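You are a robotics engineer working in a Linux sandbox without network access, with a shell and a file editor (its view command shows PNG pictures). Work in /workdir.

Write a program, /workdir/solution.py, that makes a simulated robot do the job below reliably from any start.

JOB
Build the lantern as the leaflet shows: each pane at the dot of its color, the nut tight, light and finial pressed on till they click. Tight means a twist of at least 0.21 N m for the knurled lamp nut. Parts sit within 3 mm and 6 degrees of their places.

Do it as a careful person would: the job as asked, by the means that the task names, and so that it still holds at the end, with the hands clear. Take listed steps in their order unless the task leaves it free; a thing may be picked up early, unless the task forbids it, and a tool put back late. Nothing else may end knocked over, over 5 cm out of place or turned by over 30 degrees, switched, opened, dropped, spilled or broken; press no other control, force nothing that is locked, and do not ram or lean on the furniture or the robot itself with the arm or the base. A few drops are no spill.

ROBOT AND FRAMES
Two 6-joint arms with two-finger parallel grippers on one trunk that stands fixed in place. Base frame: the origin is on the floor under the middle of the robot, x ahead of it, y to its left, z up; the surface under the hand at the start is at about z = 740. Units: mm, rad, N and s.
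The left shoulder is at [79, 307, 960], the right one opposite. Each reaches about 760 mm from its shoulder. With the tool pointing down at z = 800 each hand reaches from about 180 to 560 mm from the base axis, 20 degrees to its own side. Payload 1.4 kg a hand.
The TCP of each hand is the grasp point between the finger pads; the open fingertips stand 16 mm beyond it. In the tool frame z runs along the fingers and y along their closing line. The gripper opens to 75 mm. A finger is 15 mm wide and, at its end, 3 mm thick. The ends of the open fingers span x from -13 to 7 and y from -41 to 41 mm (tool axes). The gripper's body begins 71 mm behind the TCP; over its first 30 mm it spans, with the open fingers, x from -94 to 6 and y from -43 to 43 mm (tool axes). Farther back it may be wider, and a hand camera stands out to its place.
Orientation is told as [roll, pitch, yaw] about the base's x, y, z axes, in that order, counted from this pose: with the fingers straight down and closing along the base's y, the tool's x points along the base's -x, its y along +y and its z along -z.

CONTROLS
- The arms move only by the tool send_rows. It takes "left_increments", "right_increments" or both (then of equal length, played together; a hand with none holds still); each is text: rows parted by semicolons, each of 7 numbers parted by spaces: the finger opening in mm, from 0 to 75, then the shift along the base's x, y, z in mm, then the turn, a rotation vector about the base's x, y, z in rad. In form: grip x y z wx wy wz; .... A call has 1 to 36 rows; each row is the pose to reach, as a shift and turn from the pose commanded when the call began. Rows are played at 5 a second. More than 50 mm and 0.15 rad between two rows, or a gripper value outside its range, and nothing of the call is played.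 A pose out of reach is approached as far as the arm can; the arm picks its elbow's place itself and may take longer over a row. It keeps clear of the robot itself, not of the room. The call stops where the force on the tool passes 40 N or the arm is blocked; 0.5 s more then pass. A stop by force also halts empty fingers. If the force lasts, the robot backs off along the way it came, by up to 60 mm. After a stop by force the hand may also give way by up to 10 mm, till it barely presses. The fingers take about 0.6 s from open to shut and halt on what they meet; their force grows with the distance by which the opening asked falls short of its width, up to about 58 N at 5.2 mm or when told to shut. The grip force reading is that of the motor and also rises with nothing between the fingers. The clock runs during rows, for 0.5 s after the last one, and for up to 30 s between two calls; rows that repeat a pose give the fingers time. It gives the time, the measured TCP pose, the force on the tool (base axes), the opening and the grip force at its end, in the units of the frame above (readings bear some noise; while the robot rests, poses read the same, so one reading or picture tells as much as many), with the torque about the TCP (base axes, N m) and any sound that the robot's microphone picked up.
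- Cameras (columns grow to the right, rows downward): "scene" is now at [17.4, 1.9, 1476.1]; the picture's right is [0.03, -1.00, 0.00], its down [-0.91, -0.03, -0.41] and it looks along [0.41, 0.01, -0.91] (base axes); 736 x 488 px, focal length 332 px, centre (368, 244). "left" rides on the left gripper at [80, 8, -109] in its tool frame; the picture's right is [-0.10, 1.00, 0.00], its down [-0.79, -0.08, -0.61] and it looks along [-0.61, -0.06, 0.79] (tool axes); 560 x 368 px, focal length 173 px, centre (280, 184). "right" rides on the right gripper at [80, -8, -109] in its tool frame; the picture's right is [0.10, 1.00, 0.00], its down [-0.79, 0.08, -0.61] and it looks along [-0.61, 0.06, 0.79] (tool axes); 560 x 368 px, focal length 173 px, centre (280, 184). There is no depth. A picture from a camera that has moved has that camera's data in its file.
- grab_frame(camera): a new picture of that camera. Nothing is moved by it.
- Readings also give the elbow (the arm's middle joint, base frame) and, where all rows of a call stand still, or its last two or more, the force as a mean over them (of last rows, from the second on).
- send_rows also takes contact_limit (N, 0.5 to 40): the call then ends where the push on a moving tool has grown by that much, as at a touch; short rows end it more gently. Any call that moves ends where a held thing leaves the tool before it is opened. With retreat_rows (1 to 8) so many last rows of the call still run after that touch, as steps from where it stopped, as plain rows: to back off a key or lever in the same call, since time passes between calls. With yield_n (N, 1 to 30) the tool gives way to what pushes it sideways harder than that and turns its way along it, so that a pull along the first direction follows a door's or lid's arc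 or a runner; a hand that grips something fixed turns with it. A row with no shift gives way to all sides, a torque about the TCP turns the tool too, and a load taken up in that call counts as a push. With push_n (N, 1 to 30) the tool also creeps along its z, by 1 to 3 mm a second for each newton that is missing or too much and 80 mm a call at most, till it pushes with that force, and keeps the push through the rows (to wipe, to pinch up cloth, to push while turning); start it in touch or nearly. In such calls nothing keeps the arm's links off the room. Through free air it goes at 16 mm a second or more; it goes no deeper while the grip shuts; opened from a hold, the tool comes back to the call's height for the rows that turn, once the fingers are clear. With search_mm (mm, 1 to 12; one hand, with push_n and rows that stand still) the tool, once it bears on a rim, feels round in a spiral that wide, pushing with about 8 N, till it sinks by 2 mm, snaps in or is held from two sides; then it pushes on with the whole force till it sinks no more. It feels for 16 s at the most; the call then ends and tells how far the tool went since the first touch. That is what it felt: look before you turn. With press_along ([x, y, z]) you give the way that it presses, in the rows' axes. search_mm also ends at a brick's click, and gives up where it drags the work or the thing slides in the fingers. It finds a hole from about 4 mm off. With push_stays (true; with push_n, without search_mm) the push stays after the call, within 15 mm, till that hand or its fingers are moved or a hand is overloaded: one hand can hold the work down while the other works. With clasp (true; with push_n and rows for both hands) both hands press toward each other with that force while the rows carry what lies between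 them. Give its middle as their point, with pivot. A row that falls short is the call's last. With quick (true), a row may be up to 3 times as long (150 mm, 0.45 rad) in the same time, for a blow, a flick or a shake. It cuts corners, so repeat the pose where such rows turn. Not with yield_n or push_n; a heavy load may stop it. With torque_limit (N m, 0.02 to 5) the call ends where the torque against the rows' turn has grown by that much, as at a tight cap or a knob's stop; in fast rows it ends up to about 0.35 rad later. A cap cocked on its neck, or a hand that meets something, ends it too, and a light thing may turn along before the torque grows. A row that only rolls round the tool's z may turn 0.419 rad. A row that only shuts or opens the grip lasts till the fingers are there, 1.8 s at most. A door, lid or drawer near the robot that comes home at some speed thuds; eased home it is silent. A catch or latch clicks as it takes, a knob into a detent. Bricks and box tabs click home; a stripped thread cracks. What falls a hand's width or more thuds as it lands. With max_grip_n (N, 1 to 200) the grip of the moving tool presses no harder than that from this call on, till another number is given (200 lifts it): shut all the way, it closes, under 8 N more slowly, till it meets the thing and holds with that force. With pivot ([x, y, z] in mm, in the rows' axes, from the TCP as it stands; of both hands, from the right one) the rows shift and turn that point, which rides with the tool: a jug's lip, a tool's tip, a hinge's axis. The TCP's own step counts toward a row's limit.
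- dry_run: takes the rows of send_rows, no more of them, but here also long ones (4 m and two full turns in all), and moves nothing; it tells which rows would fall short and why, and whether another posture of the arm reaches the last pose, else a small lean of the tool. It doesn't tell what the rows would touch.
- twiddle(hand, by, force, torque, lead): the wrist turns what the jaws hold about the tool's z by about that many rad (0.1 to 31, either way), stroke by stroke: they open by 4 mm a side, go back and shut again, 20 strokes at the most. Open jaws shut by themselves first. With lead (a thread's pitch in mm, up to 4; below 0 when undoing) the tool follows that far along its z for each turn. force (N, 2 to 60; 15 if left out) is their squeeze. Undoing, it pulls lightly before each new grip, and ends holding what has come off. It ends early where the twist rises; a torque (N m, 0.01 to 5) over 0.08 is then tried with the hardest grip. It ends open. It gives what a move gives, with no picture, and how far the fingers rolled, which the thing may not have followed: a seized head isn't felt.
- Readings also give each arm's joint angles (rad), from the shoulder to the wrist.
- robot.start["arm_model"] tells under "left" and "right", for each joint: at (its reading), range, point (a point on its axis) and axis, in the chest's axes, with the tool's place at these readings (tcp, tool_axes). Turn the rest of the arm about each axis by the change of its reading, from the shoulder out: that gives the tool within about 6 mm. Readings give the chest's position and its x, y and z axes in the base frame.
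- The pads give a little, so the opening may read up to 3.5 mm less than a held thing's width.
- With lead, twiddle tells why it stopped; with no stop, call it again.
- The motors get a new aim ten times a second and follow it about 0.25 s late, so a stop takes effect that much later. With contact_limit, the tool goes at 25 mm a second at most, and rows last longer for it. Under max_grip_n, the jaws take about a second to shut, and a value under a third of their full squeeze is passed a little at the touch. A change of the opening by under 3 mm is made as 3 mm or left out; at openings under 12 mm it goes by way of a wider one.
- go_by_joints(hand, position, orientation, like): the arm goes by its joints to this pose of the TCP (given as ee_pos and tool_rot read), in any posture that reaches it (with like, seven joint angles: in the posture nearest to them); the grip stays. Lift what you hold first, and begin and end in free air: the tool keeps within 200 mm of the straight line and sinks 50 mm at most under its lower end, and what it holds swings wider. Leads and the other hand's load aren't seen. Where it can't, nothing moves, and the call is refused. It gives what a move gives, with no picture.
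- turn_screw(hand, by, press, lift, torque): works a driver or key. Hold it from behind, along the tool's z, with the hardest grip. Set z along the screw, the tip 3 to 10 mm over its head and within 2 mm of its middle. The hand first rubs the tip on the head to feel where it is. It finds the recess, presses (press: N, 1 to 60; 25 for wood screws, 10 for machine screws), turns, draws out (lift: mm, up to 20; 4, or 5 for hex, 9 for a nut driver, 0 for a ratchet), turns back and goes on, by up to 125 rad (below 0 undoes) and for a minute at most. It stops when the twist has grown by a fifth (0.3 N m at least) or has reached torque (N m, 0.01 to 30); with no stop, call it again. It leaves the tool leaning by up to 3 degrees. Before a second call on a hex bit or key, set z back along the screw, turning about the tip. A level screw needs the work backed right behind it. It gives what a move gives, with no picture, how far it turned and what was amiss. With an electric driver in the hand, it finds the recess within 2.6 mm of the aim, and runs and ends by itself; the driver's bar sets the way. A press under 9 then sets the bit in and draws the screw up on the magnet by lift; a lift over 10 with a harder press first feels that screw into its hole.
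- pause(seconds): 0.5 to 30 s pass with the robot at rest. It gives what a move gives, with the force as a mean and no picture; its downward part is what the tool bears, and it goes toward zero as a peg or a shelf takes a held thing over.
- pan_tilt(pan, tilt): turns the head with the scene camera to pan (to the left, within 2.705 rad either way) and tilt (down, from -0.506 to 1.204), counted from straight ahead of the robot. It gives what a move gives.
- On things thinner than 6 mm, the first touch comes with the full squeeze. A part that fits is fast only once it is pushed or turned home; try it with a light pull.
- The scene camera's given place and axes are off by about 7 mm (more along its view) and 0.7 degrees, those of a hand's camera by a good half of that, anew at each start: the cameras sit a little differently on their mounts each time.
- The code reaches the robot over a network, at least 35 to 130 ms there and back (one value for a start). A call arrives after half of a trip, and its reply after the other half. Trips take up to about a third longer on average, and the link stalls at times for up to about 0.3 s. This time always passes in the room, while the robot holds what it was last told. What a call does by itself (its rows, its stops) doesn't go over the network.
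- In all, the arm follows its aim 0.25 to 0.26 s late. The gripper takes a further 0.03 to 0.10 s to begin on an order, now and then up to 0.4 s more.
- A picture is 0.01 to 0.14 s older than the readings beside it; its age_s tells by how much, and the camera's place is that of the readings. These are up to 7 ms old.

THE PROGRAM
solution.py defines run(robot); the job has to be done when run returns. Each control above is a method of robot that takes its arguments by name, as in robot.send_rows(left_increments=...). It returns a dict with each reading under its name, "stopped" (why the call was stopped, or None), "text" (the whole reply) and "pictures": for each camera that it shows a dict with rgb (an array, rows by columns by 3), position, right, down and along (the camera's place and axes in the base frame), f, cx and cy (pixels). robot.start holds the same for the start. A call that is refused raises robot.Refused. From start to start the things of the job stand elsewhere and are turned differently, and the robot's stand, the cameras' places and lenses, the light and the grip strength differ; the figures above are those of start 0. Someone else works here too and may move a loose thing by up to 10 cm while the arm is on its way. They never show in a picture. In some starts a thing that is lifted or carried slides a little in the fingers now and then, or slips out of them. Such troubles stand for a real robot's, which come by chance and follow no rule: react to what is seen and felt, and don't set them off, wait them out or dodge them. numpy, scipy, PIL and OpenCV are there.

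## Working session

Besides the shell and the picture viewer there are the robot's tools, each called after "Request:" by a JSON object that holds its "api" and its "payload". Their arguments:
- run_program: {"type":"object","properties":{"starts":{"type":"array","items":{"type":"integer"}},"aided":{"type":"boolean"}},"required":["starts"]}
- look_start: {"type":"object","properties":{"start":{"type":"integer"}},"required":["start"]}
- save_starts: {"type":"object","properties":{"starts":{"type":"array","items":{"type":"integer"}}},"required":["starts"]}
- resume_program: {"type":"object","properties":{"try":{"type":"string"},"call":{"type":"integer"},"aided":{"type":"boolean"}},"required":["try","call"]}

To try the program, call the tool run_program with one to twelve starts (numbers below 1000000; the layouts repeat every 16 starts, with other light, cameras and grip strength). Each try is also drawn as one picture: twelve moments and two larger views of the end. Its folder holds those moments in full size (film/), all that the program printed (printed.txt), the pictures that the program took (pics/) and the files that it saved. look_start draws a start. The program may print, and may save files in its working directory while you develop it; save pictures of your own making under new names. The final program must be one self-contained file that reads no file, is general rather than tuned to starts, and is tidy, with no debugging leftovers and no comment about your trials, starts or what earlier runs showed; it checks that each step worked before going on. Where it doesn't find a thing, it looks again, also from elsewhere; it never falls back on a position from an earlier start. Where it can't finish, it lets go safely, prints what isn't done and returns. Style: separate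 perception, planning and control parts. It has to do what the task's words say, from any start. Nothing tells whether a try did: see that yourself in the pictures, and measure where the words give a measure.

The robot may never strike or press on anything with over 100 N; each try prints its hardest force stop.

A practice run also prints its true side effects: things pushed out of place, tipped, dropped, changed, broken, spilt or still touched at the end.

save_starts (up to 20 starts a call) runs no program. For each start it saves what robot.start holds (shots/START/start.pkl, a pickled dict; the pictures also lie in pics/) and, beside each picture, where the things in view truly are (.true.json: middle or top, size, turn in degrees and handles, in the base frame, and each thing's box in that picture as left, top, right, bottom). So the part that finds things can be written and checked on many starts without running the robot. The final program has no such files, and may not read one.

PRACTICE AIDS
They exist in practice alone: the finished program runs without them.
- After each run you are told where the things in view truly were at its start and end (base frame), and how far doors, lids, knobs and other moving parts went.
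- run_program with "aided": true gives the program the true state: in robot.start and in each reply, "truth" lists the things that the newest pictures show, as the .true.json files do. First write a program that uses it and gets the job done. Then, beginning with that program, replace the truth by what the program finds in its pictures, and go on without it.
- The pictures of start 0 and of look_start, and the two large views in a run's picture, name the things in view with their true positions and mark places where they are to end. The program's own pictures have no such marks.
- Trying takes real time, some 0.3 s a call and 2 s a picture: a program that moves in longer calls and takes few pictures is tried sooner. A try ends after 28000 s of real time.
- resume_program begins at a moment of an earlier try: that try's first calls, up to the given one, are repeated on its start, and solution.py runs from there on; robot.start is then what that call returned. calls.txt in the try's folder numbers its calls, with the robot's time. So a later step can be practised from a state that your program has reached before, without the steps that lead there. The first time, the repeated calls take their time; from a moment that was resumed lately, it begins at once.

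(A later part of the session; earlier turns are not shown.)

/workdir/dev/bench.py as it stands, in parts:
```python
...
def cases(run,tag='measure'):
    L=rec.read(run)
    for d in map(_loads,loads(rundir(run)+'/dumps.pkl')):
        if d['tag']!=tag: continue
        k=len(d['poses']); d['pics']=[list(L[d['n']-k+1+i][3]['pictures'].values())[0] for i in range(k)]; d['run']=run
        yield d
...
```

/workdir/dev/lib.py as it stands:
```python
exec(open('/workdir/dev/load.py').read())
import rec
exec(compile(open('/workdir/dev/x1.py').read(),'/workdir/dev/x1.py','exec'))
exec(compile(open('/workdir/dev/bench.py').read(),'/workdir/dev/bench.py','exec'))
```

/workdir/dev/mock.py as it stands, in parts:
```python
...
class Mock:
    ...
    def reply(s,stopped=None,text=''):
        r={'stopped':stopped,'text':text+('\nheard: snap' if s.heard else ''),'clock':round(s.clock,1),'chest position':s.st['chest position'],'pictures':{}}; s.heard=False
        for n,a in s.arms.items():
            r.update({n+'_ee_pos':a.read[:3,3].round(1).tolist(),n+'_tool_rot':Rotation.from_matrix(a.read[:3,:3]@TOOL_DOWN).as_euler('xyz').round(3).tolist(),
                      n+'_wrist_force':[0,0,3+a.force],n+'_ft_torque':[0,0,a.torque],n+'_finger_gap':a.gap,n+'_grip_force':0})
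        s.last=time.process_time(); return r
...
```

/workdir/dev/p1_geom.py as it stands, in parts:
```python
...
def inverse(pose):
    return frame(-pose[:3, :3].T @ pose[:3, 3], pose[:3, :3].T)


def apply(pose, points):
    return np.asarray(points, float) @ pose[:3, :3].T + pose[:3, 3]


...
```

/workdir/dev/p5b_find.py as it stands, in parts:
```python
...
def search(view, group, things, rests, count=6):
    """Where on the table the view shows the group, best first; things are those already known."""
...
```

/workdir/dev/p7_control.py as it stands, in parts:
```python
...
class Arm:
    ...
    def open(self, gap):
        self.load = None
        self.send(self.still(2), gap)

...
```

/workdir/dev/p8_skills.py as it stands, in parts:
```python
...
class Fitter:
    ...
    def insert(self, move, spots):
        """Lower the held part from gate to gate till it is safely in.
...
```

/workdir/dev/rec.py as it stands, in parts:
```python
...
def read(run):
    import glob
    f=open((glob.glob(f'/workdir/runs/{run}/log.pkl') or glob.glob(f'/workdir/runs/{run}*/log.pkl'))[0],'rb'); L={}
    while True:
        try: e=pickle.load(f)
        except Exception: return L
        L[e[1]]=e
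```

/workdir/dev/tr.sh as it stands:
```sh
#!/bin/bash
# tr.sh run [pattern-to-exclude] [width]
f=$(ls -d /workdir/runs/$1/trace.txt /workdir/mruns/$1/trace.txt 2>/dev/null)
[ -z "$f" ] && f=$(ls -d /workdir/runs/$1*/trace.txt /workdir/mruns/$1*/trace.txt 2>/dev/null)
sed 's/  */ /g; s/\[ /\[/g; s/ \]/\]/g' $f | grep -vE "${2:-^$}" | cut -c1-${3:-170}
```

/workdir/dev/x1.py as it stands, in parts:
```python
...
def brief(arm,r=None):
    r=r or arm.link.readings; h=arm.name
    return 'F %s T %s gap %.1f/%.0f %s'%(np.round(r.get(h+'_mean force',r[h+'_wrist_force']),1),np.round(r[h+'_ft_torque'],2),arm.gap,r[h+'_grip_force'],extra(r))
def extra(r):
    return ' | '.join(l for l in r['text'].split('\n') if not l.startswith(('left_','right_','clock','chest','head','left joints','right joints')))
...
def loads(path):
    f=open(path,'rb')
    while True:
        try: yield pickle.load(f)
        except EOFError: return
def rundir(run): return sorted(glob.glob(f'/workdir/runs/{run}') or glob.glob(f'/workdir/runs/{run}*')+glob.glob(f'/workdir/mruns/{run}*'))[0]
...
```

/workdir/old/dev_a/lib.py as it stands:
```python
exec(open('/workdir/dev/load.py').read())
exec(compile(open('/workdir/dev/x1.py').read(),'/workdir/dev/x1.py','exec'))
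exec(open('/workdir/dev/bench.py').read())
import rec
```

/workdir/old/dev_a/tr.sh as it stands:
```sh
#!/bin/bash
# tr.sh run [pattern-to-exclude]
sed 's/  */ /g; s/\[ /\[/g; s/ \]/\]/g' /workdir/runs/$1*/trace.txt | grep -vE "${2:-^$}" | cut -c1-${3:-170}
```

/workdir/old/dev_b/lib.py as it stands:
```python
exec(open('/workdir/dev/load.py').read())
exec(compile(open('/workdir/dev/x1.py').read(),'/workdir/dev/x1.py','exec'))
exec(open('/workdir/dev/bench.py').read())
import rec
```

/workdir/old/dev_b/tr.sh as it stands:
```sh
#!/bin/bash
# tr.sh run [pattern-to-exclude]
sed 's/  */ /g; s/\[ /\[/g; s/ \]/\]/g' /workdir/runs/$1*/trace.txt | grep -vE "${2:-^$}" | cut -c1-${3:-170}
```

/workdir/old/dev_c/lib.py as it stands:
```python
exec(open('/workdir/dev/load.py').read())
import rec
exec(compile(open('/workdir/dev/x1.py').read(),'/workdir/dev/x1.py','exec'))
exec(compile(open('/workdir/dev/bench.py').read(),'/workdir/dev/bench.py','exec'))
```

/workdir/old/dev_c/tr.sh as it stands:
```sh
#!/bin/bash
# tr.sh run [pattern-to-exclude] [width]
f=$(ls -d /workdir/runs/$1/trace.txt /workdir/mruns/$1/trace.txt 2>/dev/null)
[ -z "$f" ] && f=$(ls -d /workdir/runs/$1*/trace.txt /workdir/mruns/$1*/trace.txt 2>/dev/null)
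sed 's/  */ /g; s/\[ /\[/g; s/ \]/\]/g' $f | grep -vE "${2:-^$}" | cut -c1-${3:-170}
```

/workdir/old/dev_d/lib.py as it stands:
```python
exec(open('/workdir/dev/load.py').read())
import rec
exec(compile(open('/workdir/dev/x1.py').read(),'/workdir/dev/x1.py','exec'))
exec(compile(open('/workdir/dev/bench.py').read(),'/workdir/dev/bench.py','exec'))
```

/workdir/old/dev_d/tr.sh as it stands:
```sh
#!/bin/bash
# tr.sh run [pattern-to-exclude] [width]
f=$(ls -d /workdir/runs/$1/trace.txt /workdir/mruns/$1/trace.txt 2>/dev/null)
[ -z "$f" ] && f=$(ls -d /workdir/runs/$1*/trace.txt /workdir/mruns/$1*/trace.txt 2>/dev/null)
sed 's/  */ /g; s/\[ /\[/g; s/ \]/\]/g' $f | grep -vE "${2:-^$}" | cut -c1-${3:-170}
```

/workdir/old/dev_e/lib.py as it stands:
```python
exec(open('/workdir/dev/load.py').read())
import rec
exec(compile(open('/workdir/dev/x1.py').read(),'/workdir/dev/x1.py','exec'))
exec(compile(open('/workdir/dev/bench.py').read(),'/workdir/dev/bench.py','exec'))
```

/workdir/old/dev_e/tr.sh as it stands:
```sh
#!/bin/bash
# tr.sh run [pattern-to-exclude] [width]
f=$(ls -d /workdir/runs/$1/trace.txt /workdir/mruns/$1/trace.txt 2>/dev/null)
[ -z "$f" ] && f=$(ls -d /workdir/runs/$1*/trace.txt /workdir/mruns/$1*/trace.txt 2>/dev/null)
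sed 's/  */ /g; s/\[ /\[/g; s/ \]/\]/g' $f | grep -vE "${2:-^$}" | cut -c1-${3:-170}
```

```bash
cd /workdir; cat > tmp/a3.py <<'E'
import sys; sys.path.insert(0,'/workdir/dev')
from lib import *
import re
for kind in ('cap','nut','bead'):
 print(kind)
 for s in range(16,28):
  run=f'031_start{s}'; L=rec.read(run)
  T=open(f'/workdir/runs/{run}/trace.txt').read().split('\n')
  cur=None; shuts=[]
  for l in T:
    m=re.search(r'MOVE \w+ (\w+) (\w+) \S+ tilt (\S+)',l)
    if m: cur=m.groups()
    if ' shut ' in l and cur[0]==kind: shuts.append((int(l[1:l.index(']')]),cur,re.sub(' +',' ',l[l.index('shut'):l.index(' F ')])))
  M=[d for d in map(_loads,loads(rundir(run)+'/dumps.pkl')) if d['tag']=='measure' and d['kind']==kind] if 0 else None
  import lib
  M=[d for d in map(lib._loads,loads(rundir(run)+'/dumps.pkl')) if d['tag']=='measure' and d['kind']==kind]
  for i,(n,c,txt) in enumerate(shuts):
    h=c[1]; nxt=shuts[i+1][0] if i+1<len(shuts) else 1e9
    ms=[d for d in M if n<d['n']<nxt]
    low=''
    if len(ms)>1:
        B=inverse(ms[-1]['in_tool']); low=np.round(apply(B,[(6,0,16),(0,0,16),(-6.6,0,16)])[:,2],1), np.round(np.hypot(*apply(B,(0,0,16))[:2]),1)
    print(s,n,c[1:],txt,'Fz before',L[n-1][3][h+'_wrist_force'][2],'after',L[n][3][h+'_wrist_force'][2],'gap',L[n][3][h+'_finger_gap'],L[n+1][3][h+'_finger_gap'],'tips',low)
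E
python tmp/a3.py
```

```text
cap
16 432 ('right', '20.0') shut [ 0.74 -2.08 1.48] Fz before 13.8 after 13.2 gap 38.0 38.0 tips 
16 450 ('right', '35.0') shut [ 1.84 -0.05 0.88] Fz before 15.1 after 12.2 gap 38.3 38.0 tips (array([1.6, 5.1, 9. ]), np.float64(7.7))
17 502 ('right', '25.0') shut [ 1.67 -0.05 1.93] Fz before 2.6 after 4.8 gap 38.4 38.4 tips (array([1.9, 4.5, 7.4]), np.float64(4.6))
18 512 ('left', '30.0') shut [-0.87 -1.16 1.57] Fz before 4.9 after 3.3 gap 38.8 38.8 tips (array([1.9, 4.9, 8.2]), np.float64(2.8))
19 447 ('right', '25.0') shut [0.13 0.2 2.26] Fz before 17.8 after 19.3 gap 38.6 38.6 tips (array([2.2, 4.7, 7.6]), np.float64(3.5))
21 548 ('right', '20.0') shut [0.36 1.09 0.42] Fz before 22.8 after 21.3 gap 38.6 38.6 tips 
21 560 ('right', '20.0') shut [-0.66 0.31 1.46] Fz before 11.7 after 9.8 gap 38.6 38.6 tips (array([1. , 3.3, 5.7]), np.float64(3.1))
22 415 ('right', '20.0') shut [ 0.45 -0.15 1.41] Fz before 10.5 after 8.8 gap 37.5 37.5 tips (array([1.4, 3.7, 6.2]), np.float64(4.2))
23 462 ('right', '25.0') shut [ 0.73 -1.52 2.64] Fz before 7.0 after 6.4 gap 37.8 37.8 tips (array([2.6, 5.3, 8.3]), np.float64(5.0))
24 522 ('right', '30.0') shut [ 0.39 -0.02 1.98] Fz before 2.8 after 3.4 gap 38.4 38.4 tips (array([1.5, 4.7, 8.1]), np.float64(4.1))
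25 408 ('right', '20.0') shut [ 1.73 -0.85 1.3 ] Fz before 9.6 after 7.8 gap 37.7 37.7 tips (array([1.4, 3.7, 6.2]), np.float64(5.3))
26 439 ('right', '25.0') shut [-1.38 -0.44 0.75] Fz before 3.8 after 3.4 gap 38.4 38.4 tips (array([7. , 4.4, 1.6]), np.float64(4.6))
27 765 ('right', '45.0') shut [ 1.36 -0.63 1.25] Fz before 4.7 after 2.5 gap 38.9 38.9 tips (array([ 1.4,  5.7, 10.3]), np.float64(5.8))
nut
16 478 ('right', '20.0') shut [-0.95 -1. 0.97] Fz before 3.8 after 2.4 gap 26.1 26.1 tips (array([1.8, 4. , 6.5]), np.float64(3.4))
17 523 ('right', '20.0') shut [-0.17 -0.47 1.46] Fz before 5.8 after 8.1 gap 25.0 25.0 tips (array([1.7, 3.8, 6. ]), np.float64(3.9))
18 535 ('right', '25.0') shut [-0.46 0.37 1.74] Fz before 9.3 after 7.5 gap 25.0 25.0 tips (array([2.5, 5.2, 8.2]), np.float64(2.8))
19 474 ('left', '20.0') shut [0.61 0.91 0.82] Fz before 2.4 after 3.8 gap 25.0 25.0 tips (array([1.9, 4. , 6.3]), np.float64(4.8))
21 595 ('right', '20.0') shut [ 1.15 1.03 -0.66] Fz before 8.2 after 7.6 gap 24.8 24.8 tips (array([1.2, 3.3, 5.7]), np.float64(5.5))
22 440 ('right', '20.0') shut [-1.08 -1.63 0.82] Fz before 12.4 after 8.6 gap 25.9 25.9 tips (array([1.7, 3.9, 6.4]), np.float64(4.8))
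23 517 ('right', '25.0') shut [ 0.49 -1.14 1.72] Fz before 19.7 after 14.2 gap 24.8 24.8 tips (array([3.1, 5.8, 8.7]), np.float64(5.5))
24 545 ('right', '30.0') shut [-0.18 1.02 1. ] Fz before 6.9 after 9.1 gap 26.9 26.9 tips (array([1.3, 4.4, 7.9]), np.float64(5.6))
25 437 ('right', '20.0') shut [-0.53 -0.53 1. ] Fz before 8.9 after 9.1 gap 25.9 24.8 tips (array([2.3, 4.6, 7.2]), np.float64(3.1))
26 462 ('right', '30.0') shut [-2.93 -0.06 2.12] Fz before 8.6 after 7.1 gap 26.8 26.8 tips (array([8.2, 5.2, 2. ]), np.float64(4.4))
27 820 ('left', '30.0') shut [-0.24 -0.34 -0.09] Fz before 5.7 after 4.3 gap 24.8 24.8 tips (array([0.9, 4.1, 7.6]), np.float64(7.1))
bead
16 557 ('right', '20.0') shut [-0.13 0.39 -1.02] Fz before 5.4 after 4.4 gap 22.8 22.8 tips (array([1.8, 3.8, 6. ]), np.float64(3.6))
17 642 ('left', '25.0') shut [-1.23 1.07 -0.35] Fz before 6.6 after 4.5 gap 22.1 22.1 tips (array([2.2, 4.7, 7.5]), np.float64(4.0))
18 644 ('right', '25.0') shut [0.52 1.02 0.61] Fz before 3.1 after 3.0 gap 22.5 22.5 tips (array([2.7, 5.3, 8.2]), np.float64(3.7))
19 567 ('left', '20.0') shut [-0.07 0.17 -0.19] Fz before 2.6 after 2.2 gap 22.8 22.8 tips (array([2.1, 4.2, 6.5]), np.float64(4.4))
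21 680 ('right', '20.0') shut [ 1.19 -1.22 0.75] Fz before 2.9 after 5.8 gap 22.5 22.5 tips (array([3.8, 5.9, 8.1]), np.float64(4.0))
22 561 ('right', '25.0') shut [-0.42 -0.96 0.21] Fz before 7.3 after 8.4 gap 22.7 22.7 tips (array([2.3, 4.8, 7.6]), np.float64(5.1))
23 601 ('right', '25.0') shut [ 0.87 -0.36 0.76] Fz before 6.8 after 6.3 gap 21.4 21.4 tips (array([3.3, 5.8, 8.6]), np.float64(7.7))
24 683 ('right', '50.0') shut [-2.45 0.42 1.2 ] Fz before 5.6 after 3.6 gap 22.7 22.7 tips (array([ 1.6,  6.2, 11.2]), np.float64(6.0))
25 531 ('right', '20.0') shut [ 2. -0.36 0.05] Fz before 2.9 after 2.8 gap 22.9 22.9 tips (array([4.3, 6.4, 8.7]), np.float64(4.0))
26 546 ('right', '20.0') shut [ 0.16 -0.36 -0.16] Fz before 4.8 after 1.8 gap 21.7 21.7 tips (array([3.3, 5.5, 7.8]), np.float64(3.3))
27 967 ('left', '25.0') shut [-0.58 0.92 1.06] Fz before 2.9 after 2.6 gap 21.8 21.8 tips (array([3.7, 6.2, 9. ]), np.float64(4.2))
```

```bash
cd /workdir; for s in 22 23 25 26; do echo "== $s"; dev/tr.sh 031_start$s '^\[[0-9]+\] (cal|checkpoint)' 170 | grep -B9 -A7 -E "TROUBLE (the (base|pane|bead|roof)|an arm fell)" | cut -c1-170; done
```

```text
== 22
[525] swung [2.12 0.82 1.74]
[527] look 0.55 nut 127.27 drift [0.52 -2.84 -1.1 0. 0. 0.]
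[527] swung [0.39 0.86 -2.57]
[529] look 0.55 nut 127.15 drift [0.77 -2.76 -1.3 0. 0. 0.]
[529] swung [-0.04 1.38 -5.13]
[531] look 0.56 nut 127.06 drift [2.29 -5.64 1.51 0. -0. -0.]
[531] swung [-1.65 6.85 -22.54]
[532] stopped: stopped in row 4 (right hand): the torque grew by the amount asked; the commanded pose is now the measured one
[532] stroke False True 16.31 [-0.19, 0.26, 0.08] F [-3.9 -3.1 1.2] T [-0.06 -0.06 -0.22] gap 25.1/58 stopped in row 4 (right hand): the torque grew by the amount asked; 
[534] TROUBLE the base is not where it was
[535] go [('right', 1, 23)]
[538] search base [0.45, 0.07] [418.14 10.46 764.]
[538] strokes right [-60. 145. 45.]
[538] go [('right', 2, 24)]
[540] look 0.56 nut 127.6 drift [-1.61 0.5 -1.31 0. 0. 0.]
[543] look 0.55 nut 127.44 drift [-0.94 -0.95 -1.08 -0. -0. 0.01]
[543] swung [-3.86 2.84 -2.34]
== 23
[300] measure 0.67 0.54 slid [0.19 -0.04 -0.] dG [0.22 0.09 -0.28 -0. 0. -0.] drift [-0.23 -0.1 -0.54]
[300] align 96 [-0.41 -0.43 0.44] [-0.16 -0.03 0.24]
[301] stopped: stopped in row 6 (right hand): the force on the tool changed by as much as was asked; the commanded pose now lies on the row's line, as far along as the to
[301] sank [4. 7.88 95.84] F [-1.2 -0.4 -0.7] T [0.08 -0.05 0.05] gap 2.9/51 stopped in row 6 (right hand): the force on the tool changed by as much as was asked; the com
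[302] felt [7.17 -1.85 19.94] F [1.1 0.2 4.2] T [0.07 0.07 0.01] gap 2.9/51 the right tool went since the first touch: [-0.8, -9.2, -75.2]
[305] fit [0.3 0.13 0.46 0.48] [20 14 842 355] sd [0.83 0.46 0.8]
[305] measure 0.24 0.46 slid [-0.73 -0.21 -0.] dG [-1.12 -0.24 0.06 0. -0.02 -0.] drift [0.65 -0.32 -0.26]
[305] fit [0.34 0.04 0.45 0.51] [19 14 851 358] sd [1.2 0.34 1.45]
[305] measure 0.23 0.45 slid [-0.16 -0.05 0.] dG [-30.13 -0.46 4.85 0. -0.36 -0.] drift [1.24 -0.09 -0.3]
[305] TROUBLE the pane has shifted in the hand
[306] go [('right', 2, 26), ('left', 2, 16)]
[309] fit [0.69 0.55 0.43 0.47] [110 87 508 479] sd [0.33 0.15 0.55]
[309] measure 0.64 0.43 slid [-0.76 1.77 0.] dG [-1.61 -0.06 1.51 0. -0.01 0.] drift [-0.17 -0.53 1.35]
[309] align 18 [-0.89 -1.21 15.13] [0.81 -0.31 -0.89]
[310] settle [-0.33 0.57 -0.13]
[311] settle [-0.33 0.08 -0.03]
[313] fit [0.71 0.54 0.43 0.48] [110 82 525 474] sd [0.35 0.15 0.54]
--
[584] look 0.56 nut 127.88 drift [0.71 -1.48 -1.97 0. 0. 0.]
[584] swung [0.8 0.15 2.53]
[586] look 0.55 nut 127.4 drift [-0.14 -1.53 -1.96 0. 0. 0.]
[586] swung [0.78 -0.25 -0.17]
[587] stopped: stopped in row 12 (left hand): the torque grew by the amount asked; the commanded pose is now the measured one
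[587] stroke True True 31.86 [-0.02, 0.07, 0.05] F [-4.7 4. 0.] T [0.21 -0.09 -0.1] gap 25.0/51 stops so far: 2, the hardest at 40 N | stopped in row 12 (left hand): the 
[589] MOVE carry bead right 1.71 tilt 25.0 from [234.54 -3.79 740.] to [423.98 24.77 903.] clock 1076.7
[589] go [('right', 2, 25)]
[591] aim bead 0.09 [109] [-1.54 -7.34 -0.03 0. -0. -0.]
[591] TROUBLE the bead is not where it was
[592] go [('left', 1, 14), ('right', 1, 18)]
[595] search bead [0.4, 0.33, 0.31, 0.29] [286.27 1.56 740.]
[595] MOVE carry bead right 1.13 tilt 25.0 from [286.27 1.56 740.] to [423.98 24.77 903.] clock 1090.7
[595] go [('right', 2, 29)]
[597] aim bead 0.78 [111] [0.88 4.43 -2.59 -0. 0. -0.]
[599] aim bead 0.83 [116] [-0.26 1.19 0.82 0. -0. -0.]
[601] shut [0.87 -0.36 0.76] F [-2.2 -1.8 5.2] T [0.06 -0.06 0.03] gap 21.4/51 stops so far: 2, the hardest at 40 N
== 25
[275] go [('left', 2, 12), ('right', 2, 24)]
[278] fit [0.52 0.67 0.58 0.64] [107 121 928 910] sd [0.25 0.15 0.28]
[278] measure 0.61 0.58 slid [0.63 -0.31 0.] dG [2.55 -0.43 2.94 -0. 0.01 0.] drift [-0.13 0.79 -0.83]
[278] align 96 [-7.85 -0.66 7.57] [0.06 1.78 0.1]
[279] settle [1.27 0.12 2.56]
[280] settle [0.25 0.1 0.94]
[282] fit [0.57 0.65 0.61 0.64] [106 120 912 904] sd [0.24 0.13 0.28]
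[282] measure 0.63 0.61 slid [-0.03 0.09 0.] dG [0.16 -0.02 0.02 -0. 0. 0.] drift [0.05 0.73 0.06]
[282] align 96 [0.48 0.09 1.74] [0.11 -0.37 -0.05]
[283] TROUBLE an arm fell short of its aim
[287] seat pane 2 0.7 [0.2 0.35 0.98 0. -0. 0.01]
[287] MOVE carry pane right 0.74 tilt 25.0 from [492.21 -326.66 746.] to [353.26 -30.06 764.] clock 468.4
[287] go [('right', 2, 20)]
[289] aim pane 0.44 [478] [1.99 2.09 -1.45 0.01 -0. 0.01]
[289] own 0.55 [113] [-0.04 -0.61 -0.06 -0. -0. -0.]
[291] aim pane 0.47 [456] [0.03 -0.04 -0.29 0. -0. -0.]
[291] own 0.55 [113] [-0.06 -0.43 -0.08 -0. -0. -0.]
== 26
[393] at [-0.05 -0.32 48.7]
[393] align 43 [-0.05 -0.32 2.2] [-0.17 0.02 0.03]
[394] stopped: stopped in row 8 (left hand): the force on the tool changed by as much as was asked; the commanded pose now lies on the row's line, as far along as the too
[394] sank [-0.06 0.12 27.1] F [-1.5 2.5 -4.5] T [-0.09 -0.01 -0.02] gap 44.3/55 hardest press of base, trunk or arm so far: 45 N | stops so far: 4 | stopped in row 8 (le
[395] felt [3.07 2.29 -0.32] F [-1.2 2. 6.2] T [-0.19 -0.12 -0.11] gap 44.1/54 the left tool went since the first touch: [1.2, 1.4, 0.0] | hardest press of base, trunk or
[397] fit [0.22 0.23 0.64 0.74] [204 130 182 53] sd [0.18 0.18 0.27]
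[397] measure 0.22 0.64 slid [1.1 2.06 0.] dG [-0.01 0.12 0.55 -0.01 0. -0.01] drift [-0.51 -0.69 0.69]
[397] fit [0.23 0.21 0.65 0.76] [214 124 181 51] sd [0.13 0.16 0.22]
[397] measure 0.23 0.65 slid [0.02 0.14 0.] dG [2.69 0.32 -2.22 0.01 0.03 -0.01] drift [-1.59 -2.83 0.68]
[397] TROUBLE the roof has shifted in the hand
[398] go [('left', 2, 26)]
[400] stopped: stopped in row 8 (left hand): the force on the tool changed by as much as was asked; the commanded pose now lies on the row's line, as far along as the too
[402] go [('left', 1, 13), ('right', 1, 12)]
[405] search roof [0.71] [563.29 322.45 740.]
[405] MOVE carry roof left 0.38 tilt 30.0 from [563.29 322.45 740.] to [367.99 -89.47 860.] clock 718.7
[405] go [('left', 1, 19)]
[407] aim roof 0.64 [278] [2.84 -1.59 2.52 0. -0. -0.01]
```

```bash
cd /workdir; dev/tr.sh 031_start22 '^\[[0-9]+\] (cal|checkpoint|stopped: stopped in row [0-9]+ \(\w+ hand\): the torque)' 150 | sed -n '/strokes/,/MOVE carry bead/p' | cut -c1-150 | head -120; python - <<'E'
import sys; sys.path.insert(0,'/workdir/dev')
from lib import *
L=rec.read('031_start25'); print(L[283][2]['right_increments'][-200:], L[283][2].keys()); print(L[282][3].get('right_ee_pos'),L[283][3]['text'])
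E
```

```text
[460] strokes right [-55. 140. 40.]
[460] go [('left', 1, 14), ('right', 1, 12)]
[462] look 0.57 nut 133.18 drift [-0.85 0.17 -1.26 0. -0. -0.]
[465] look 0.56 nut 133.03 drift [0.16 -2.73 -1.61 0. 0. -0.]
[465] swung [-3.15 3.58 -1.73]
[467] look 0.56 nut 132.97 drift [1.37 -3.56 -1.89 0. 0. -0.01]
[467] swung [0.2 0.85 2.78]
[469] look 0.56 nut 132.97 drift [1.69 -3.59 -1.29 0. 0. -0.01]
[469] swung [-0.26 -0.61 -2.21]
[471] look 0.56 nut 132.92 drift [1.54 -3.21 -1.44 0. 0. -0.]
[471] swung [0.23 -0.24 -0.12]
[472] stroke False False 181.82 [0.04, 0.05, 0.07] F [-6.2 -7.7 6.] T [0.08 0.09 0.07] gap 24.8/58 
[474] look 0.55 nut 132.45 drift [0.63 -2.65 -1.87 0. 0. -0.]
[474] swung [0.43 -1.36 8.93]
[476] look 0.58 nut 132.41 drift [0.46 -2.63 -1.52 0. 0. 0.]
[476] swung [-0.44 0.39 -1.12]
[477] stroke False False 182.14 [-0.09, 0.0, 0.05] F [-0.7 -2.4 9.1] T [-0.01 0.19 0.11] gap 24.8/58 
[479] look 0.56 nut 131.89 drift [0.17 -2.13 -1.66 0. 0. 0.]
[479] swung [-0.77 -0. 1.77]
[481] look 0.57 nut 131.89 drift [0.18 -2.75 -1.59 0. 0. 0.]
[481] swung [-0.36 0.48 0.05]
[482] stroke False False 181.73 [-0.09, 0.0, 0.06] F [-5.8 -7.7 5.5] T [0.01 0.17 0.06] gap 25.1/59 
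[484] look 0.58 nut 131.33 drift [0.56 -2.38 -2.03 0. 0. 0.]
[484] swung [-1.31 -0.23 0.35]
[485] stroke False False 180.59 [-0.05, 0.0, 0.04] F [-6.4 -7.7 5.6] T [-0.09 0.24 0.07] gap 24.8/58 
[487] look 0.57 nut 130.87 drift [0.38 -2.27 -1.75 0. 0. 0.]
[487] swung [-0.84 0.87 -0.77]
[488] stroke False False 181.3 [-0.07, -0.03, 0.04] F [-5.9 -6.5 5.4] T [-0.08 0.06 0.1] gap 24.8/58 
[490] look 0.57 nut 130.39 drift [0.57 -2.22 -1.49 0. 0. 0.]
[490] swung [0.1 1.16 -0.51]
[491] stroke False False 181.09 [-0.05, -0.05, 0.03] F [-6. -7.1 5.] T [0.26 -0.31 0.05] gap 24.8/58 
[493] look 0.56 nut 129.85 drift [-0.01 -2.46 -1.88 0. 0. 0.]
[493] swung [1.2 0.53 1.24]
[494] stroke False False 180.74 [-0.11, -0.04, 0.07] F [-1.2 -1.8 8.8] T [-0.12 0.19 0.12] gap 24.8/57 
[496] look 0.55 nut 129.29 drift [0.32 -2.24 -1.86 -0. 0. 0.]
[496] swung [-0.75 -2.34 -0.19]
[498] look 0.57 nut 129.29 drift [0.76 -2.75 -1.52 0. 0. 0.]
[498] swung [-1.64 -0.31 -2.68]
[500] look 0.56 nut 129.32 drift [1.35 -3.14 -1.75 0. 0. -0.]
[500] swung [0.8 1.82 2.42]
[502] look 0.56 nut 129.28 drift [1.63 -3.97 -1.76 0. 0. -0.]
[502] swung [-0.46 0.46 -0.68]
[503] stroke False False 181.85 [-0.09, -0.01, 0.07] F [-6.1 -9. 5.6] T [0.14 -0.05 0.1] gap 24.8/58 
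[505] look 0.56 nut 128.76 drift [0.68 -2.32 -1.65 0. 0. 0.]
[505] swung [2.15 -1.73 -0.31]
[507] look 0.56 nut 128.83 drift [0.5 -2.22 -1.83 0. 0. 0.]
[507] swung [-0.85 -0.04 0.51]
[508] stroke False False 181.67 [-0.1, -0.03, 0.05] F [-5.9 -8. 5.2] T [0.15 0.06 0.12] gap 24.8/58 
[510] look 0.56 nut 128.31 drift [0.81 -2.31 -1.66 0. 0. 0.]
[510] swung [-1.24 2.05 -1.04]
[512] look 0.57 nut 128.33 drift [0.97 -2.48 -1.55 0. 0. 0.]
[512] swung [-0.53 0.99 0.32]
[513] stroke False False 183.24 [-0.1, -0.01, 0.01] F [-7.2 -8. 5.6] T [-0.1 0.18 0.1] gap 25.1/58 
[515] look 0.57 nut 127.93 drift [0.65 -2.4 -1.86 0. 0. 0.]
[515] swung [0.02 0.65 1.11]
[516] stroke False False 182.08 [-0.08, 0.01, 0.11] F [4.8 2.4 12.1] T [-0.12 0.3 0.1] gap 25.1/58 
[518] look 0.54 nut 127.68 drift [0.96 -2.58 -1.11 0. 0. 0.]
[518] swung [-1.28 -0.61 -3.02]
[520] look 0.56 nut 127.58 drift [0.56 -2.44 -1.71 0. 0. 0.]
[520] swung [0.46 0.48 1.66]
[522] look 0.56 nut 127.49 drift [1.02 -2.3 -1.85 0. 0. 0.]
[522] swung [-0.37 -0.46 0.96]
[523] stroke False False 180.75 [-0.1, -0.04, 0.05] F [-6.5 -5.9 5.1] T [-0.29 0.3 0.19] gap 24.8/58 
[525] look 0.55 nut 127.56 drift [0.31 -2.71 -2.24 0. 0. 0.01]
[525] swung [2.12 0.82 1.74]
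[527] look 0.55 nut 127.27 drift [0.52 -2.84 -1.1 0. 0. 0.]
[527] swung [0.39 0.86 -2.57]
[529] look 0.55 nut 127.15 drift [0.77 -2.76 -1.3 0. 0. 0.]
[529] swung [-0.04 1.38 -5.13]
[531] look 0.56 nut 127.06 drift [2.29 -5.64 1.51 0. -0. -0.]
[531] swung [-1.65 6.85 -22.54]
[532] stroke False True 16.31 [-0.19, 0.26, 0.08] F [-3.9 -3.1 1.2] T [-0.06 -0.06 -0.22] gap 25.1/58 stopped in row 4 (right hand): the torque grew b
[534] TROUBLE the base is not where it was
[535] go [('right', 1, 23)]
[538] search base [0.45, 0.07] [418.14 10.46 764.]
[538] strokes right [-60. 145. 45.]
[538] go [('right', 2, 24)]
[540] look 0.56 nut 127.6 drift [-1.61 0.5 -1.31 0. 0. 0.]
[543] look 0.55 nut 127.44 drift [-0.94 -0.95 -1.08 -0. -0. 0.01]
[543] swung [-3.86 2.84 -2.34]
[545] look 0.55 nut 127.25 drift [0.42 -2.98 -1.66 0. 0. 0.]
[545] swung [-1.46 2.91 2.28]
[547] look 0.55 nut 127.02 drift [0.4 -3.1 -1.65 0. 0. 0.]
[547] swung [0.62 -0.5 -0.12]
[548] stroke False True 11.53 [-0.06, 0.03, 0.05] F [-9.2 -6.4 0.4] T [0.09 -0.11 -0.29] gap 26.7/58 stopped in row 4 (right hand): the torque grew by
[550] look 0.52 nut 127.44 drift [-0.06 -2.58 -1.61 0. 0. 0.]
[550] swung [1.54 0.32 1.98]
[552] look 0.55 nut 127.14 drift [-0.14 -2.46 -1.53 0. 0. 0.]
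[552] swung [0.45 0.01 -1.12]
[553] stroke True True 13.85 [-0.04, -0.04, 0.05] F [-10.2 -8.4 -1.1] T [0.05 -0.13 -0.16] gap 26.5/58 stopped in row 6 (right hand): the torque grew 
[555] MOVE carry bead right 0.92 tilt 25.0 from [285.43 -76.99 740.] to [418.14 10.46 903.] clock 986.8
.1186 -94.4093 -0.0003 0.0004 0.0000;0.0000 -0.6370 -0.1285 -99.2754 -0.0003 0.0005 0.0000;0.0000 -0.6572 -0.1335 -102.1955 -0.0004 0.0005 0.0000;0.0000 -0.6721 -0.1404 -103.4103 -0.0004 0.0005 0.0000 dict_keys(['right_increments', 'contact_limit'])
None clock: 465.4
left_ee_pos: [445.5, 39.8, 907.4]
left_tool_rot: [0.003, -0.836, -0.674]
left_wrist_force: [-3.3, 2.2, 2.1]
left_ft_torque: [0.04, 0.07, 0.05]
left_finger_gap: 34.0
left_grip_force: 0.0
left_joint angles: [0.574, 0.274, 0.0, 2.002, 0.033, 1.501, -0.066]
left_elbow: [137.0, 250.0, 1214.0]
right_ee_pos: [386.3, -90.8, 863.2]
right_tool_rot: [-0.007, -0.449, -0.518]
right_wrist_force: [-1.2, 0.1, 2.5]
right_ft_torque: [0.03, 0.08, -0.05]
right_finger_gap: 3.0
right_grip_force: 56.3
right_joint angles: [0.649, 0.422, 0.0, 1.777, 0.763, 1.984, 1.131]
right_elbow: [161.9, -222.0, 1201.0]
right hand out of reach, approached as far as the arm can: row 20 (row 20: the arm would meet the other arm; short by 6.0 mm and 0.0 rad)
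right joints allow a turn about the tool's z of: [0.873, 0.0]
chest position: [-0.0, -0.0, 960.1]
chest axes: [[1.0, 0.0, 0.0], [0.0, 1.0, 0.0], [0.0, 0.0, 1.0]]
head pan, tilt: [0.0, 1.152]
```

```bash
cd /workdir; cat > tmp/a4.py <<'E'
import sys; sys.path.insert(0,'/workdir/dev')
from lib import *
def show(run,a,b,h):
    L=rec.read(run)
    for n in range(a,b+1):
        name,_,kw,r=L[n]
        if name=='grab_frame': continue
        if not isinstance(r,dict): print(n,name,r); continue
        rows=kw.get(h+'_increments','').split(';')
        print(n,name,{k:v for k,v in kw.items() if 'incr' not in k},len(rows),np.round([float(x) for x in rows[-1].split()],2))
        print('    ',r[h+'_ee_pos'],r[h+'_tool_rot'],r[h+'_joint angles'],'F',r[h+'_wrist_force'],r[h+'_ft_torque'],r[h+'_finger_gap'],extra(r)[:260])
if __name__=='__main__': show(sys.argv[1],int(sys.argv[2]),int(sys.argv[3]),sys.argv[4])
E
python tmp/a4.py 031_start22 516 535 right
```

```text
516 send_rows {'max_grip_n': 58, 'push_n': 3, 'press_along': [-0.0004, 0.0226, -0.9997], 'torque_limit': 0.15} 24 [ 0.   -9.24 -0.58  0.4   0.18  0.16 -3.18]
     [407.5, 28.1, 915.7] [0.045, -0.263, -0.867] [0.759, 0.845, 0.0, 0.862, 1.403, 1.836, 1.618] F [4.8, 2.4, 12.1] [-0.12, 0.3, 0.1] 25.1 
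517 send_rows {'quick': True} 16 [48.   10.12  0.8  13.53 -0.17 -0.16  3.18]
     [419.4, 30.2, 922.5] [-0.096, -0.257, 2.344] [0.744, 0.831, 0.0, 0.864, 1.356, 1.314, -1.576] F [2.5, 1.7, 0.5] [-0.11, -0.02, 0.08] 48.1 
519 send_rows {'quick': True} 7 [48.   -1.29 -0.59 -2.83  0.01 -0.    0.01]
     [418.1, 29.1, 918.4] [-0.105, -0.26, 2.363] [0.742, 0.808, 0.0, 0.922, 1.318, 1.307, -1.595] F [-2.4, -0.8, -2.6] [-0.08, -0.03, 0.08] 48.1 
521 send_rows {'quick': True} 7 [48.    0.43  0.38  1.71  0.   -0.   -0.  ]
     [418.5, 29.9, 919.0] [-0.106, -0.262, 2.356] [0.742, 0.808, 0.0, 0.918, 1.316, 1.306, -1.588] F [9.6, 7.9, 2.2] [-0.1, -0.04, 0.05] 48.1 
523 send_rows {'max_grip_n': 58, 'push_n': 3, 'press_along': [-0.0005, 0.0224, -0.9997], 'torque_limit': 0.15} 24 [ 0.   -9.67 -1.57  0.04  0.18  0.18 -3.19]
     [408.0, 27.5, 915.8] [0.047, -0.267, -0.838] [0.757, 0.836, 0.0, 0.876, 1.388, 1.838, 1.583] F [-6.5, -5.9, 5.1] [-0.29, 0.3, 0.19] 24.8 
524 send_rows {'quick': True} 16 [48.    8.28  0.98 10.68 -0.18 -0.16  3.15]
     [416.8, 29.3, 918.1] [-0.099, -0.253, 2.32] [0.747, 0.803, 0.0, 0.93, 1.306, 1.318, -1.546] F [-1.5, -0.8, -2.0] [-0.07, -0.07, 0.07] 47.8 
526 send_rows {'quick': True} 7 [48.    2.13  0.67  1.76  0.01 -0.    0.04]
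     [418.7, 29.8, 919.4] [-0.11, -0.262, 2.359] [0.742, 0.806, 0.0, 0.922, 1.314, 1.306, -1.59] F [9.5, 7.4, 1.4] [-0.08, -0.03, 0.05] 47.8 
528 send_rows {'quick': True} 7 [48.    0.35  0.9  -2.86 -0.   -0.    0.  ]
     [419.8, 30.8, 916.9] [-0.103, -0.262, 2.36] [0.742, 0.822, 0.0, 0.901, 1.325, 1.306, -1.592] F [8.2, 6.7, 1.3] [-0.07, -0.03, 0.09] 47.8 
530 send_rows {'quick': True} 7 [48.   -0.04  1.42 -5.89  0.   -0.    0.  ]
     [422.5, 32.6, 917.3] [-0.129, -0.255, 2.37] [0.742, 0.805, 0.0, 0.935, 1.285, 1.312, -1.595] F [7.2, 4.5, 8.1] [-0.19, 0.26, 0.08] 47.8 
532 send_rows {'max_grip_n': 58, 'push_n': 3, 'press_along': [-0.0007, 0.0222, -0.9998], 'torque_limit': 0.15} 24 [  0.   -11.38   6.62 -26.51   0.2    0.19  -3.19]
     [416.7, 27.7, 916.6] [-0.079, -0.255, 2.072] [0.75, 0.801, 0.0, 0.942, 1.257, 1.344, -1.293] F [-3.9, -3.1, 1.2] [-0.06, -0.06, -0.22] 25.1 stopped in row 4 (right hand): the torque grew by the amount asked; the commanded pose is now the measured one
533 send_rows {'quick': True} 8 [ 48.     4.25  12.16 -24.02   0.02  -0.01   0.29]
     [413.1, 21.0, 907.5] [-0.044, -0.215, 2.376] [0.752, 0.834, 0.0, 0.913, 1.361, 1.354, -1.616] F [-5.0, -5.9, 27.0] [-0.13, -0.22, 0.01] 47.5 
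535 send_rows {} 3 [48.   -0.04 -0.73 29.91 -0.    0.   -0.  ]
     [422.1, 38.5, 921.3] [-0.101, -0.251, 2.391] [0.752, 0.874, 0.0, 0.789, 1.391, 1.314, -1.614] F [-10.0, -8.4, -3.8] [-0.08, -0.08, -0.06] 48.1 
```

```bash
cd /workdir; for s in 16 17 18 19 21 22 23 24 25 26 27; do echo "== $s: $(dev/tr.sh 031_start$s | sed -n '/strokes/,/MOVE carry bead/p' | awk '/ look /{n++} /TROUBLE/{printf "trouble after %d looks: %s; ", n, substr($0,1,70)} /strokes/{n=0} /stroke (True|False)/{k++} END{printf "looks %d strokes %d", n,k}')"; done; for s in 17 23 24; do dev/tr.sh 031_start$s '^\[[0-9]+\] (checkpoint|stopped)' 140 | sed -n '/strokes/,/MOVE carry bead/p' | grep -B5 -A3 TROUBLE; echo; done
```

```text
== 16: looks 21 strokes 13
== 17: trouble after 25 looks: [605] TROUBLE an arm was held up: stopped in row 6 (right hand): the f; looks 11 strokes 15
== 18: trouble after 27 looks: [620] TROUBLE an arm was held up: stopped in row 6 (left hand): the fo; looks 6 strokes 14
== 19: looks 23 strokes 14
== 21: looks 24 strokes 14
== 22: trouble after 29 looks: [534] TROUBLE the base is not where it was; looks 6 strokes 15
== 23: looks 19 strokes 14
== 24: trouble after 30 looks: [651] TROUBLE send_rows was refused: row 2 steps farther than a row ca; looks 9 strokes 13
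== 25: looks 26 strokes 13
== 26: looks 21 strokes 14
== 27: trouble after 16 looks: [893] TROUBLE the nut is not where it was; looks 23 strokes 16
[600] swung [-10.21 -4.8 -10.22]
[602] look 0.58 nut 128.48 drift [2.04 -0.77 2.23 0.01 -0.01 -0.01]
[602] swung [-8.77 -7.29 -10.5]
[604] look 0.41 nut 128.08 drift [3.25 1.28 6.67 0.03 -0.01 -0.]
[604] swung [-7.38 -8.11 -9.65]
[605] TROUBLE an arm was held up: stopped in row 6 (right hand): the force on the tool passed its limit at 43 N (the readings are from after
[606] strokes right [-60. 130. 35.]
[606] go [('right', 1, 21)]
[608] look 0.53 nut 128.4 drift [-1.15 0.11 -0.92 0. 0. 0.]


[648] look 0.54 nut 127.94 drift [-1.91 -4.31 0.83 0. 0. 0.]
[648] swung [3.65 -0.32 -16.1]
[650] look 0.45 nut 127.94 drift [-4.46 -9.25 5.61 0.01 0. -0.]
[650] swung [10.25 1.4 -55.4]
[651] REFUSED send_rows row 2 steps farther than a row can; nothing moved
[651] TROUBLE send_rows was refused: row 2 steps farther than a row can; nothing moved
[653] strokes left [-137.5 67.5 -35.]
[653] go [('left', 1, 24)]
[655] look 0.56 nut 127.92 drift [-0.22 0.45 -1.01 0. -0.01 0.]
```

```bash
cd /workdir; for s in 16 17 18 19 21 22 23 24 25 26 27; do echo "== $s"; dev/tr.sh 031_start$s '^\[[0-9]+\] (checkpoint|stopped)' 118 | grep -E "strokes|stroke " | awk '/strokes/{print} /stroke /{a[n++]=$0} END{for(i=(n>3?n-3:0);i<n;i++)print a[i]}'; done
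```

```text
== 16
[493] strokes left [-142.5 62.5 -40.]
[539] stroke False False 192.06 [-0.03, 0.09, 0.05] F [-5.9 2.9 6.5] T [0.18 0.11 0.1] gap 26.7/59 stops so far: 1, th
[546] stroke False True 89.59 [0.0, 0.07, 0.06] F [-3.9 2.7 -0.6] T [0.02 -0.19 -0.34] gap 24.8/58 stops so far: 1, th
[549] stroke True True 17.71 [-0.03, 0.04, 0.08] F [-7.6 7.6 0.4] T [-0.14 -0.14 -0.11] gap 24.8/58 stops so far: 1, t
== 17
[543] strokes right [-55. 125. 35.]
[606] strokes right [-60. 130. 35.]
[626] stroke False False 176.82 [-0.05, -0.01, 0.04] F [-7.7 -5.8 5.] T [0.21 -0.33 0.06] gap 25.0/53 stops so far: 1,
[629] stroke False True 108.62 [-0.11, -0.01, 0.08] F [0.1 0.3 1.5] T [-0.03 0.02 -0.34] gap 25.0/53 stops so far: 1, 
[634] stroke True True 29.68 [-0.04, 0.01, 0.04] F [-8.5 -4.9 -0.1] T [0.11 -0.18 -0.2] gap 25.0/53 stops so far: 1, t
== 18
[552] strokes left [-142.5 62.5 -40.]
[621] strokes left [-140. 65. -40.]
[613] stroke False False 191.91 [0.02, 0.04, 0.08] F [5.6 -4.9 11.] T [0.42 0.54 0.31] gap 25.0/56 
[631] stroke False True 24.96 [-0.06, 0.08, 0.07] F [-7.3 7.2 -0.9] T [-0.1 -0.17 -0.32] gap 24.8/56 stops so far: 1, 
[636] stroke True True 18.79 [-0.05, 0.04, 0.08] F [-7.8 7.9 0.] T [-0.16 -0.2 -0.11] gap 26.8/56 stops so far: 1, the
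== 19
[498] strokes left [-135. 70. -35.]
[551] stroke False False 189.08 [-0.02, 0.1, 0.01] F [-6.8 2.9 4.2] T [0.03 0.1 0.28] gap 25.0/46 
[556] stroke False True 17.82 [-0.05, 0.11, 0.03] F [-6.2 5.8 0.5] T [-0.03 -0.04 -0.32] gap 24.7/54 stopped in row 4 
[559] stroke True True 62.05 [-0.02, 0.03, 0.09] F [-6.5 6.5 -0.4] T [0. -0.22 -0.22] gap 25.0/54 stopped in row 20 (l
== 21
[609] strokes left [-130. 55. -40.]
[664] stroke False False 171.16 [-0.02, 0.06, 0.07] F [-8.1 5.5 4.3] T [0.11 -0.16 0.23] gap 25.0/54 
[667] stroke False True 15.96 [0.01, 0.05, 0.08] F [-6.7 7.4 0.6] T [-0.06 0.03 -0.02] gap 25.8/54 stopped in row 4 (l
[672] stroke True True 29.2 [0.03, 0.03, 0.03] F [-8.2 6.6 0.3] T [0.01 -0.12 -0.13] gap 25.0/55 stopped in row 11 (le
== 22
[460] strokes right [-55. 140. 40.]
[538] strokes right [-60. 145. 45.]
[532] stroke False True 16.31 [-0.19, 0.26, 0.08] F [-3.9 -3.1 1.2] T [-0.06 -0.06 -0.22] gap 25.1/58 stopped in row 4
[548] stroke False True 11.53 [-0.06, 0.03, 0.05] F [-9.2 -6.4 0.4] T [0.09 -0.11 -0.29] gap 26.7/58 stopped in row 4 
[553] stroke True True 13.85 [-0.04, -0.04, 0.05] F [-10.2 -8.4 -1.1] T [0.05 -0.13 -0.16] gap 26.5/58 stopped in row 
== 23
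[534] strokes left [-135. 60. -40.]
[579] stroke False False 179.53 [-0.04, 0.04, 0.04] F [-7.4 3.7 6.2] T [0.21 0.13 0.2] gap 24.8/51 stops so far: 2, th
[582] stroke False True 14.26 [-0.03, 0.03, 0.05] F [-8.4 8.1 -0.4] T [0. -0.03 -0.28] gap 25.0/51 stops so far: 2, th
[587] stroke True True 31.86 [-0.02, 0.07, 0.05] F [-4.7 4. 0.] T [0.21 -0.09 -0.1] gap 25.0/51 stops so far: 2, the h
== 24
[579] strokes left [-137.5 67.5 -35.]
[653] strokes left [-137.5 67.5 -35.]
[663] stroke False False 191.88 [0.04, 0.01, 0.05] F [-7.1 3.3 3.] T [0.2 0.22 0.12] gap 26.5/51 
[670] stroke False True 191.7 [-0.07, 0.1, 0.04] F [4.6 -2.5 3.6] T [0.24 0.17 -0.11] gap 25.0/51 stopped in row 26 (l
[675] stroke True True 61.57 [-0.02, 0.09, 0.09] F [-7.6 5.6 0.] T [-0.13 -0.22 -0.11] gap 25.0/51 stopped in row 21 (
== 25
[457] strokes right [-65. 140. 35.]
[513] stroke False False 191.35 [-0.06, 0.01, 0.03] F [-6.6 -5.4 4.6] T [0.08 -0.11 0.11] gap 26.6/57 
[518] stroke False True 109.95 [-0.08, 0.0, 0.04] F [-0.1 -0.5 1.2] T [0.11 0. -0.21] gap 26.3/57 stopped in row 16 (r
[523] stroke True True 22.09 [-0.05, -0.01, 0.06] F [-8.9 -4.8 -1.4] T [-0.04 -0.18 -0.06] gap 24.8/57 stopped in row 
== 26
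[481] strokes right [-70. 135. 35.]
[530] stroke False False 191.24 [-0.08, -0.02, 0.04] F [-3.9 -4. 5.2] T [-0.1 0.16 0.29] gap 24.9/56 hardest press of 
[533] stroke False True 18.32 [-0.05, 0.01, 0.03] F [-6.2 -1.4 0.4] T [-0.11 0.2 -0.29] gap 24.9/49 hardest press of b
[538] stroke True True 29.36 [-0.09, 0.01, 0.04] F [-6.2 -3.5 0.4] T [-0.01 -0.06 -0.12] gap 24.9/56 hardest press of 
== 27
[854] strokes left [-110. 60. -25.]
[902] strokes left [-110. 60. -25.]
[949] stroke False False 156.86 [0.05, 0.02, 0.03] F [-7.3 2.6 5.6] T [0.16 0.16 0.06] gap 26.6/57 stops so far: 1, th
[954] stroke False True 143.08 [0.07, 0.04, 0.08] F [8.3 -2.5 6.3] T [-0.03 0.09 -0.31] gap 24.8/58 stops so far: 1, t
[959] stroke True True 17.49 [0.02, 0.04, 0.04] F [-8.4 5.6 0.] T [-0.2 -0.15 -0.17] gap 24.8/52 stops so far: 1, the 
```

```bash
cd /workdir; for s in 16 17 18 19 21 22 23 24 25 26 27; do echo "$s: $(grep -h clicked runs/031_start$s/trace.txt | tr '\n' ' ')"; done; for s in 23 24 27; do echo "== $s"; dev/tr.sh 031_start$s '^\[[0-9]+\] (checkpoint|fit)' 190 | grep -B5 -A3 -E "^\[[0-9]+\] stopped.*passed its limit"; done
```

```text
16: [74] clicked True 1.31 [610] clicked True 0.55 
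17: [81] clicked True 1.07 [685] clicked False False [698] clicked True -0.41 
18: [99] clicked True 0.27 [706] clicked False False [719] clicked True -0.16 
19: [72] clicked True 1.07 [614] clicked False False [627] clicked True -0.24 
21: [75] clicked True 0.48 [727] clicked False False [740] clicked True -2.24 
22: [74] clicked True 1.08 [602] clicked False False [616] clicked True -2.58 
23: [71] clicked True 0.83 [651] clicked False False [665] clicked True -0.42 
24: [78] clicked True 0.6 [759] clicked False False [772] clicked True -1.71 
25: [78] clicked True 0.31 [577] clicked False False [590] clicked True -1.52 
26: [80] clicked True 0.64 [663] clicked False False [675] clicked True 0.66 
27: [77] clicked True 0.62 [1017] clicked False False [1030] clicked True -1.97 
== 23
[495] seat cap 2 0.72 [0.44 -0.39 0.03 -0. 0. 0.]
[495] MOVE carry nut right 1.25 tilt 25.0 from [251.37 -81.79 740.] to [424.01 25.57 897.5] clock 836.9
[495] go [('right', 2, 22)]
[497] aim nut 0.74 [92] [1.49 3.82 -2.14 -0. -0. 0.]
[499] aim nut 0.75 [92] [0.25 0.26 0.87 0. -0. 0.]
[501] stopped: stopped in row 1 (right hand): the force on the tool passed its limit at 40 N (the readings are from after the stop); the commanded pose is now the measured one
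[501] TROUBLE an arm was held up: stopped in row 1 (right hand): the force on the tool passed its limit at 40 N (the readings are from after the stop); the commanded pose is now the measured
[503] MOVE carry nut right 1.25 tilt 25.0 from [253.1 -77.72 740.] to [424.01 25.57 897.5] clock 851.6
[503] go [('right', 1, 8)]
[505] aim nut 0.74 [92] [0.43 -0.74 -1.87 -0. -0. 0.]
[507] aim nut 0.77 [92] [0.25 0.97 0.49 0. -0. 0.]
[509] stopped: stopped in row 1 (right hand): the force on the tool passed its limit at 40 N (the readings are from after the stop); the commanded pose is now the measured one
[509] TROUBLE an arm was held up: stopped in row 1 (right hand): the force on the tool passed its limit at 40 N (the readings are from after the stop); the commanded pose is now the measured
[511] MOVE carry nut right 1.25 tilt 25.0 from [253.79 -77.48 740.] to [424.01 25.57 897.5] clock 863.4
[511] go [('right', 1, 8)]
== 24
[701] search finial [0.74, 0.37, 0.24, 0.16] [357.13 -312.35 748.]
[701] MOVE carry finial right 4.76 tilt 55.0 from [357.13 -312.35 748.] to [419. 51.25 921.] clock 1290.1
[701] go [('right', 1, 12)]
[703] aim finial 0.74 [55] [-0.37 0.27 -0.67 -0. -0. 0.01]
[705] aim finial 0.74 [52] [1.76 0.09 0.39 -0. -0. -0.]
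[707] stopped: stopped in row 1 (right hand): the force on the tool passed its limit at 40 N (the readings are from after the stop); the commanded pose is now the measured one
[707] TROUBLE an arm was held up: stopped in row 1 (right hand): the force on the tool passed its limit at 40 N (the readings are from after the stop); the commanded pose is now the measured
[709] MOVE carry finial right 4.74 tilt 55.0 from [358.52 -311.99 748.] to [419. 51.25 921.] clock 1301.9
[709] go [('right', 1, 8)]
[711] aim finial 0.7 [55] [-2.36 -5.09 -0.83 0. 0. 0.08]
[713] aim finial 0.73 [52] [2.57 0.12 -0.05 0. 0. -0.01]
[715] stopped: stopped in row 1 (right hand): the force on the tool passed its limit at 40 N (the readings are from after the stop); the commanded pose is now the measured one
[715] TROUBLE an arm was held up: stopped in row 1 (right hand): the force on the tool passed its limit at 40 N (the readings are from after the stop); the commanded pose is now the measured
[717] MOVE carry finial right 4.76 tilt 55.0 from [358.73 -316.96 748.] to [419. 51.25 921.] clock 1312.6
[717] go [('right', 1, 8)]
== 27
[888] swung [-10.74 6.47 -8.6]
[890] look 0.57 nut 131.27 drift [1.75 -4.74 4.7 -0.01 -0.03 -0.]
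[890] swung [-11.41 5.15 -8.42]
[892] look 0.59 nut 131.2 drift [3.06 -4.97 10.2 -0.02 -0.04 0.]
[892] swung [-12.21 4.29 -7.97]
[893] stopped: stopped in row 1 (left hand): the force on the tool passed its limit at 40 N (the readings are from after the stop); the commanded pose is now the measured one
[893] stroke False True 0.75 [0.18, 0.13, 0.17] F [-5.1 2.2 9.1] T [0.01 -0.06 0.] gap 18.5/0 stops so far: 1, the hardest at 40 N | stopped in row 1 (left hand): the force on the tool passe
[893] TROUBLE the nut is not where it was
[895] go [('left', 2, 25)]
```

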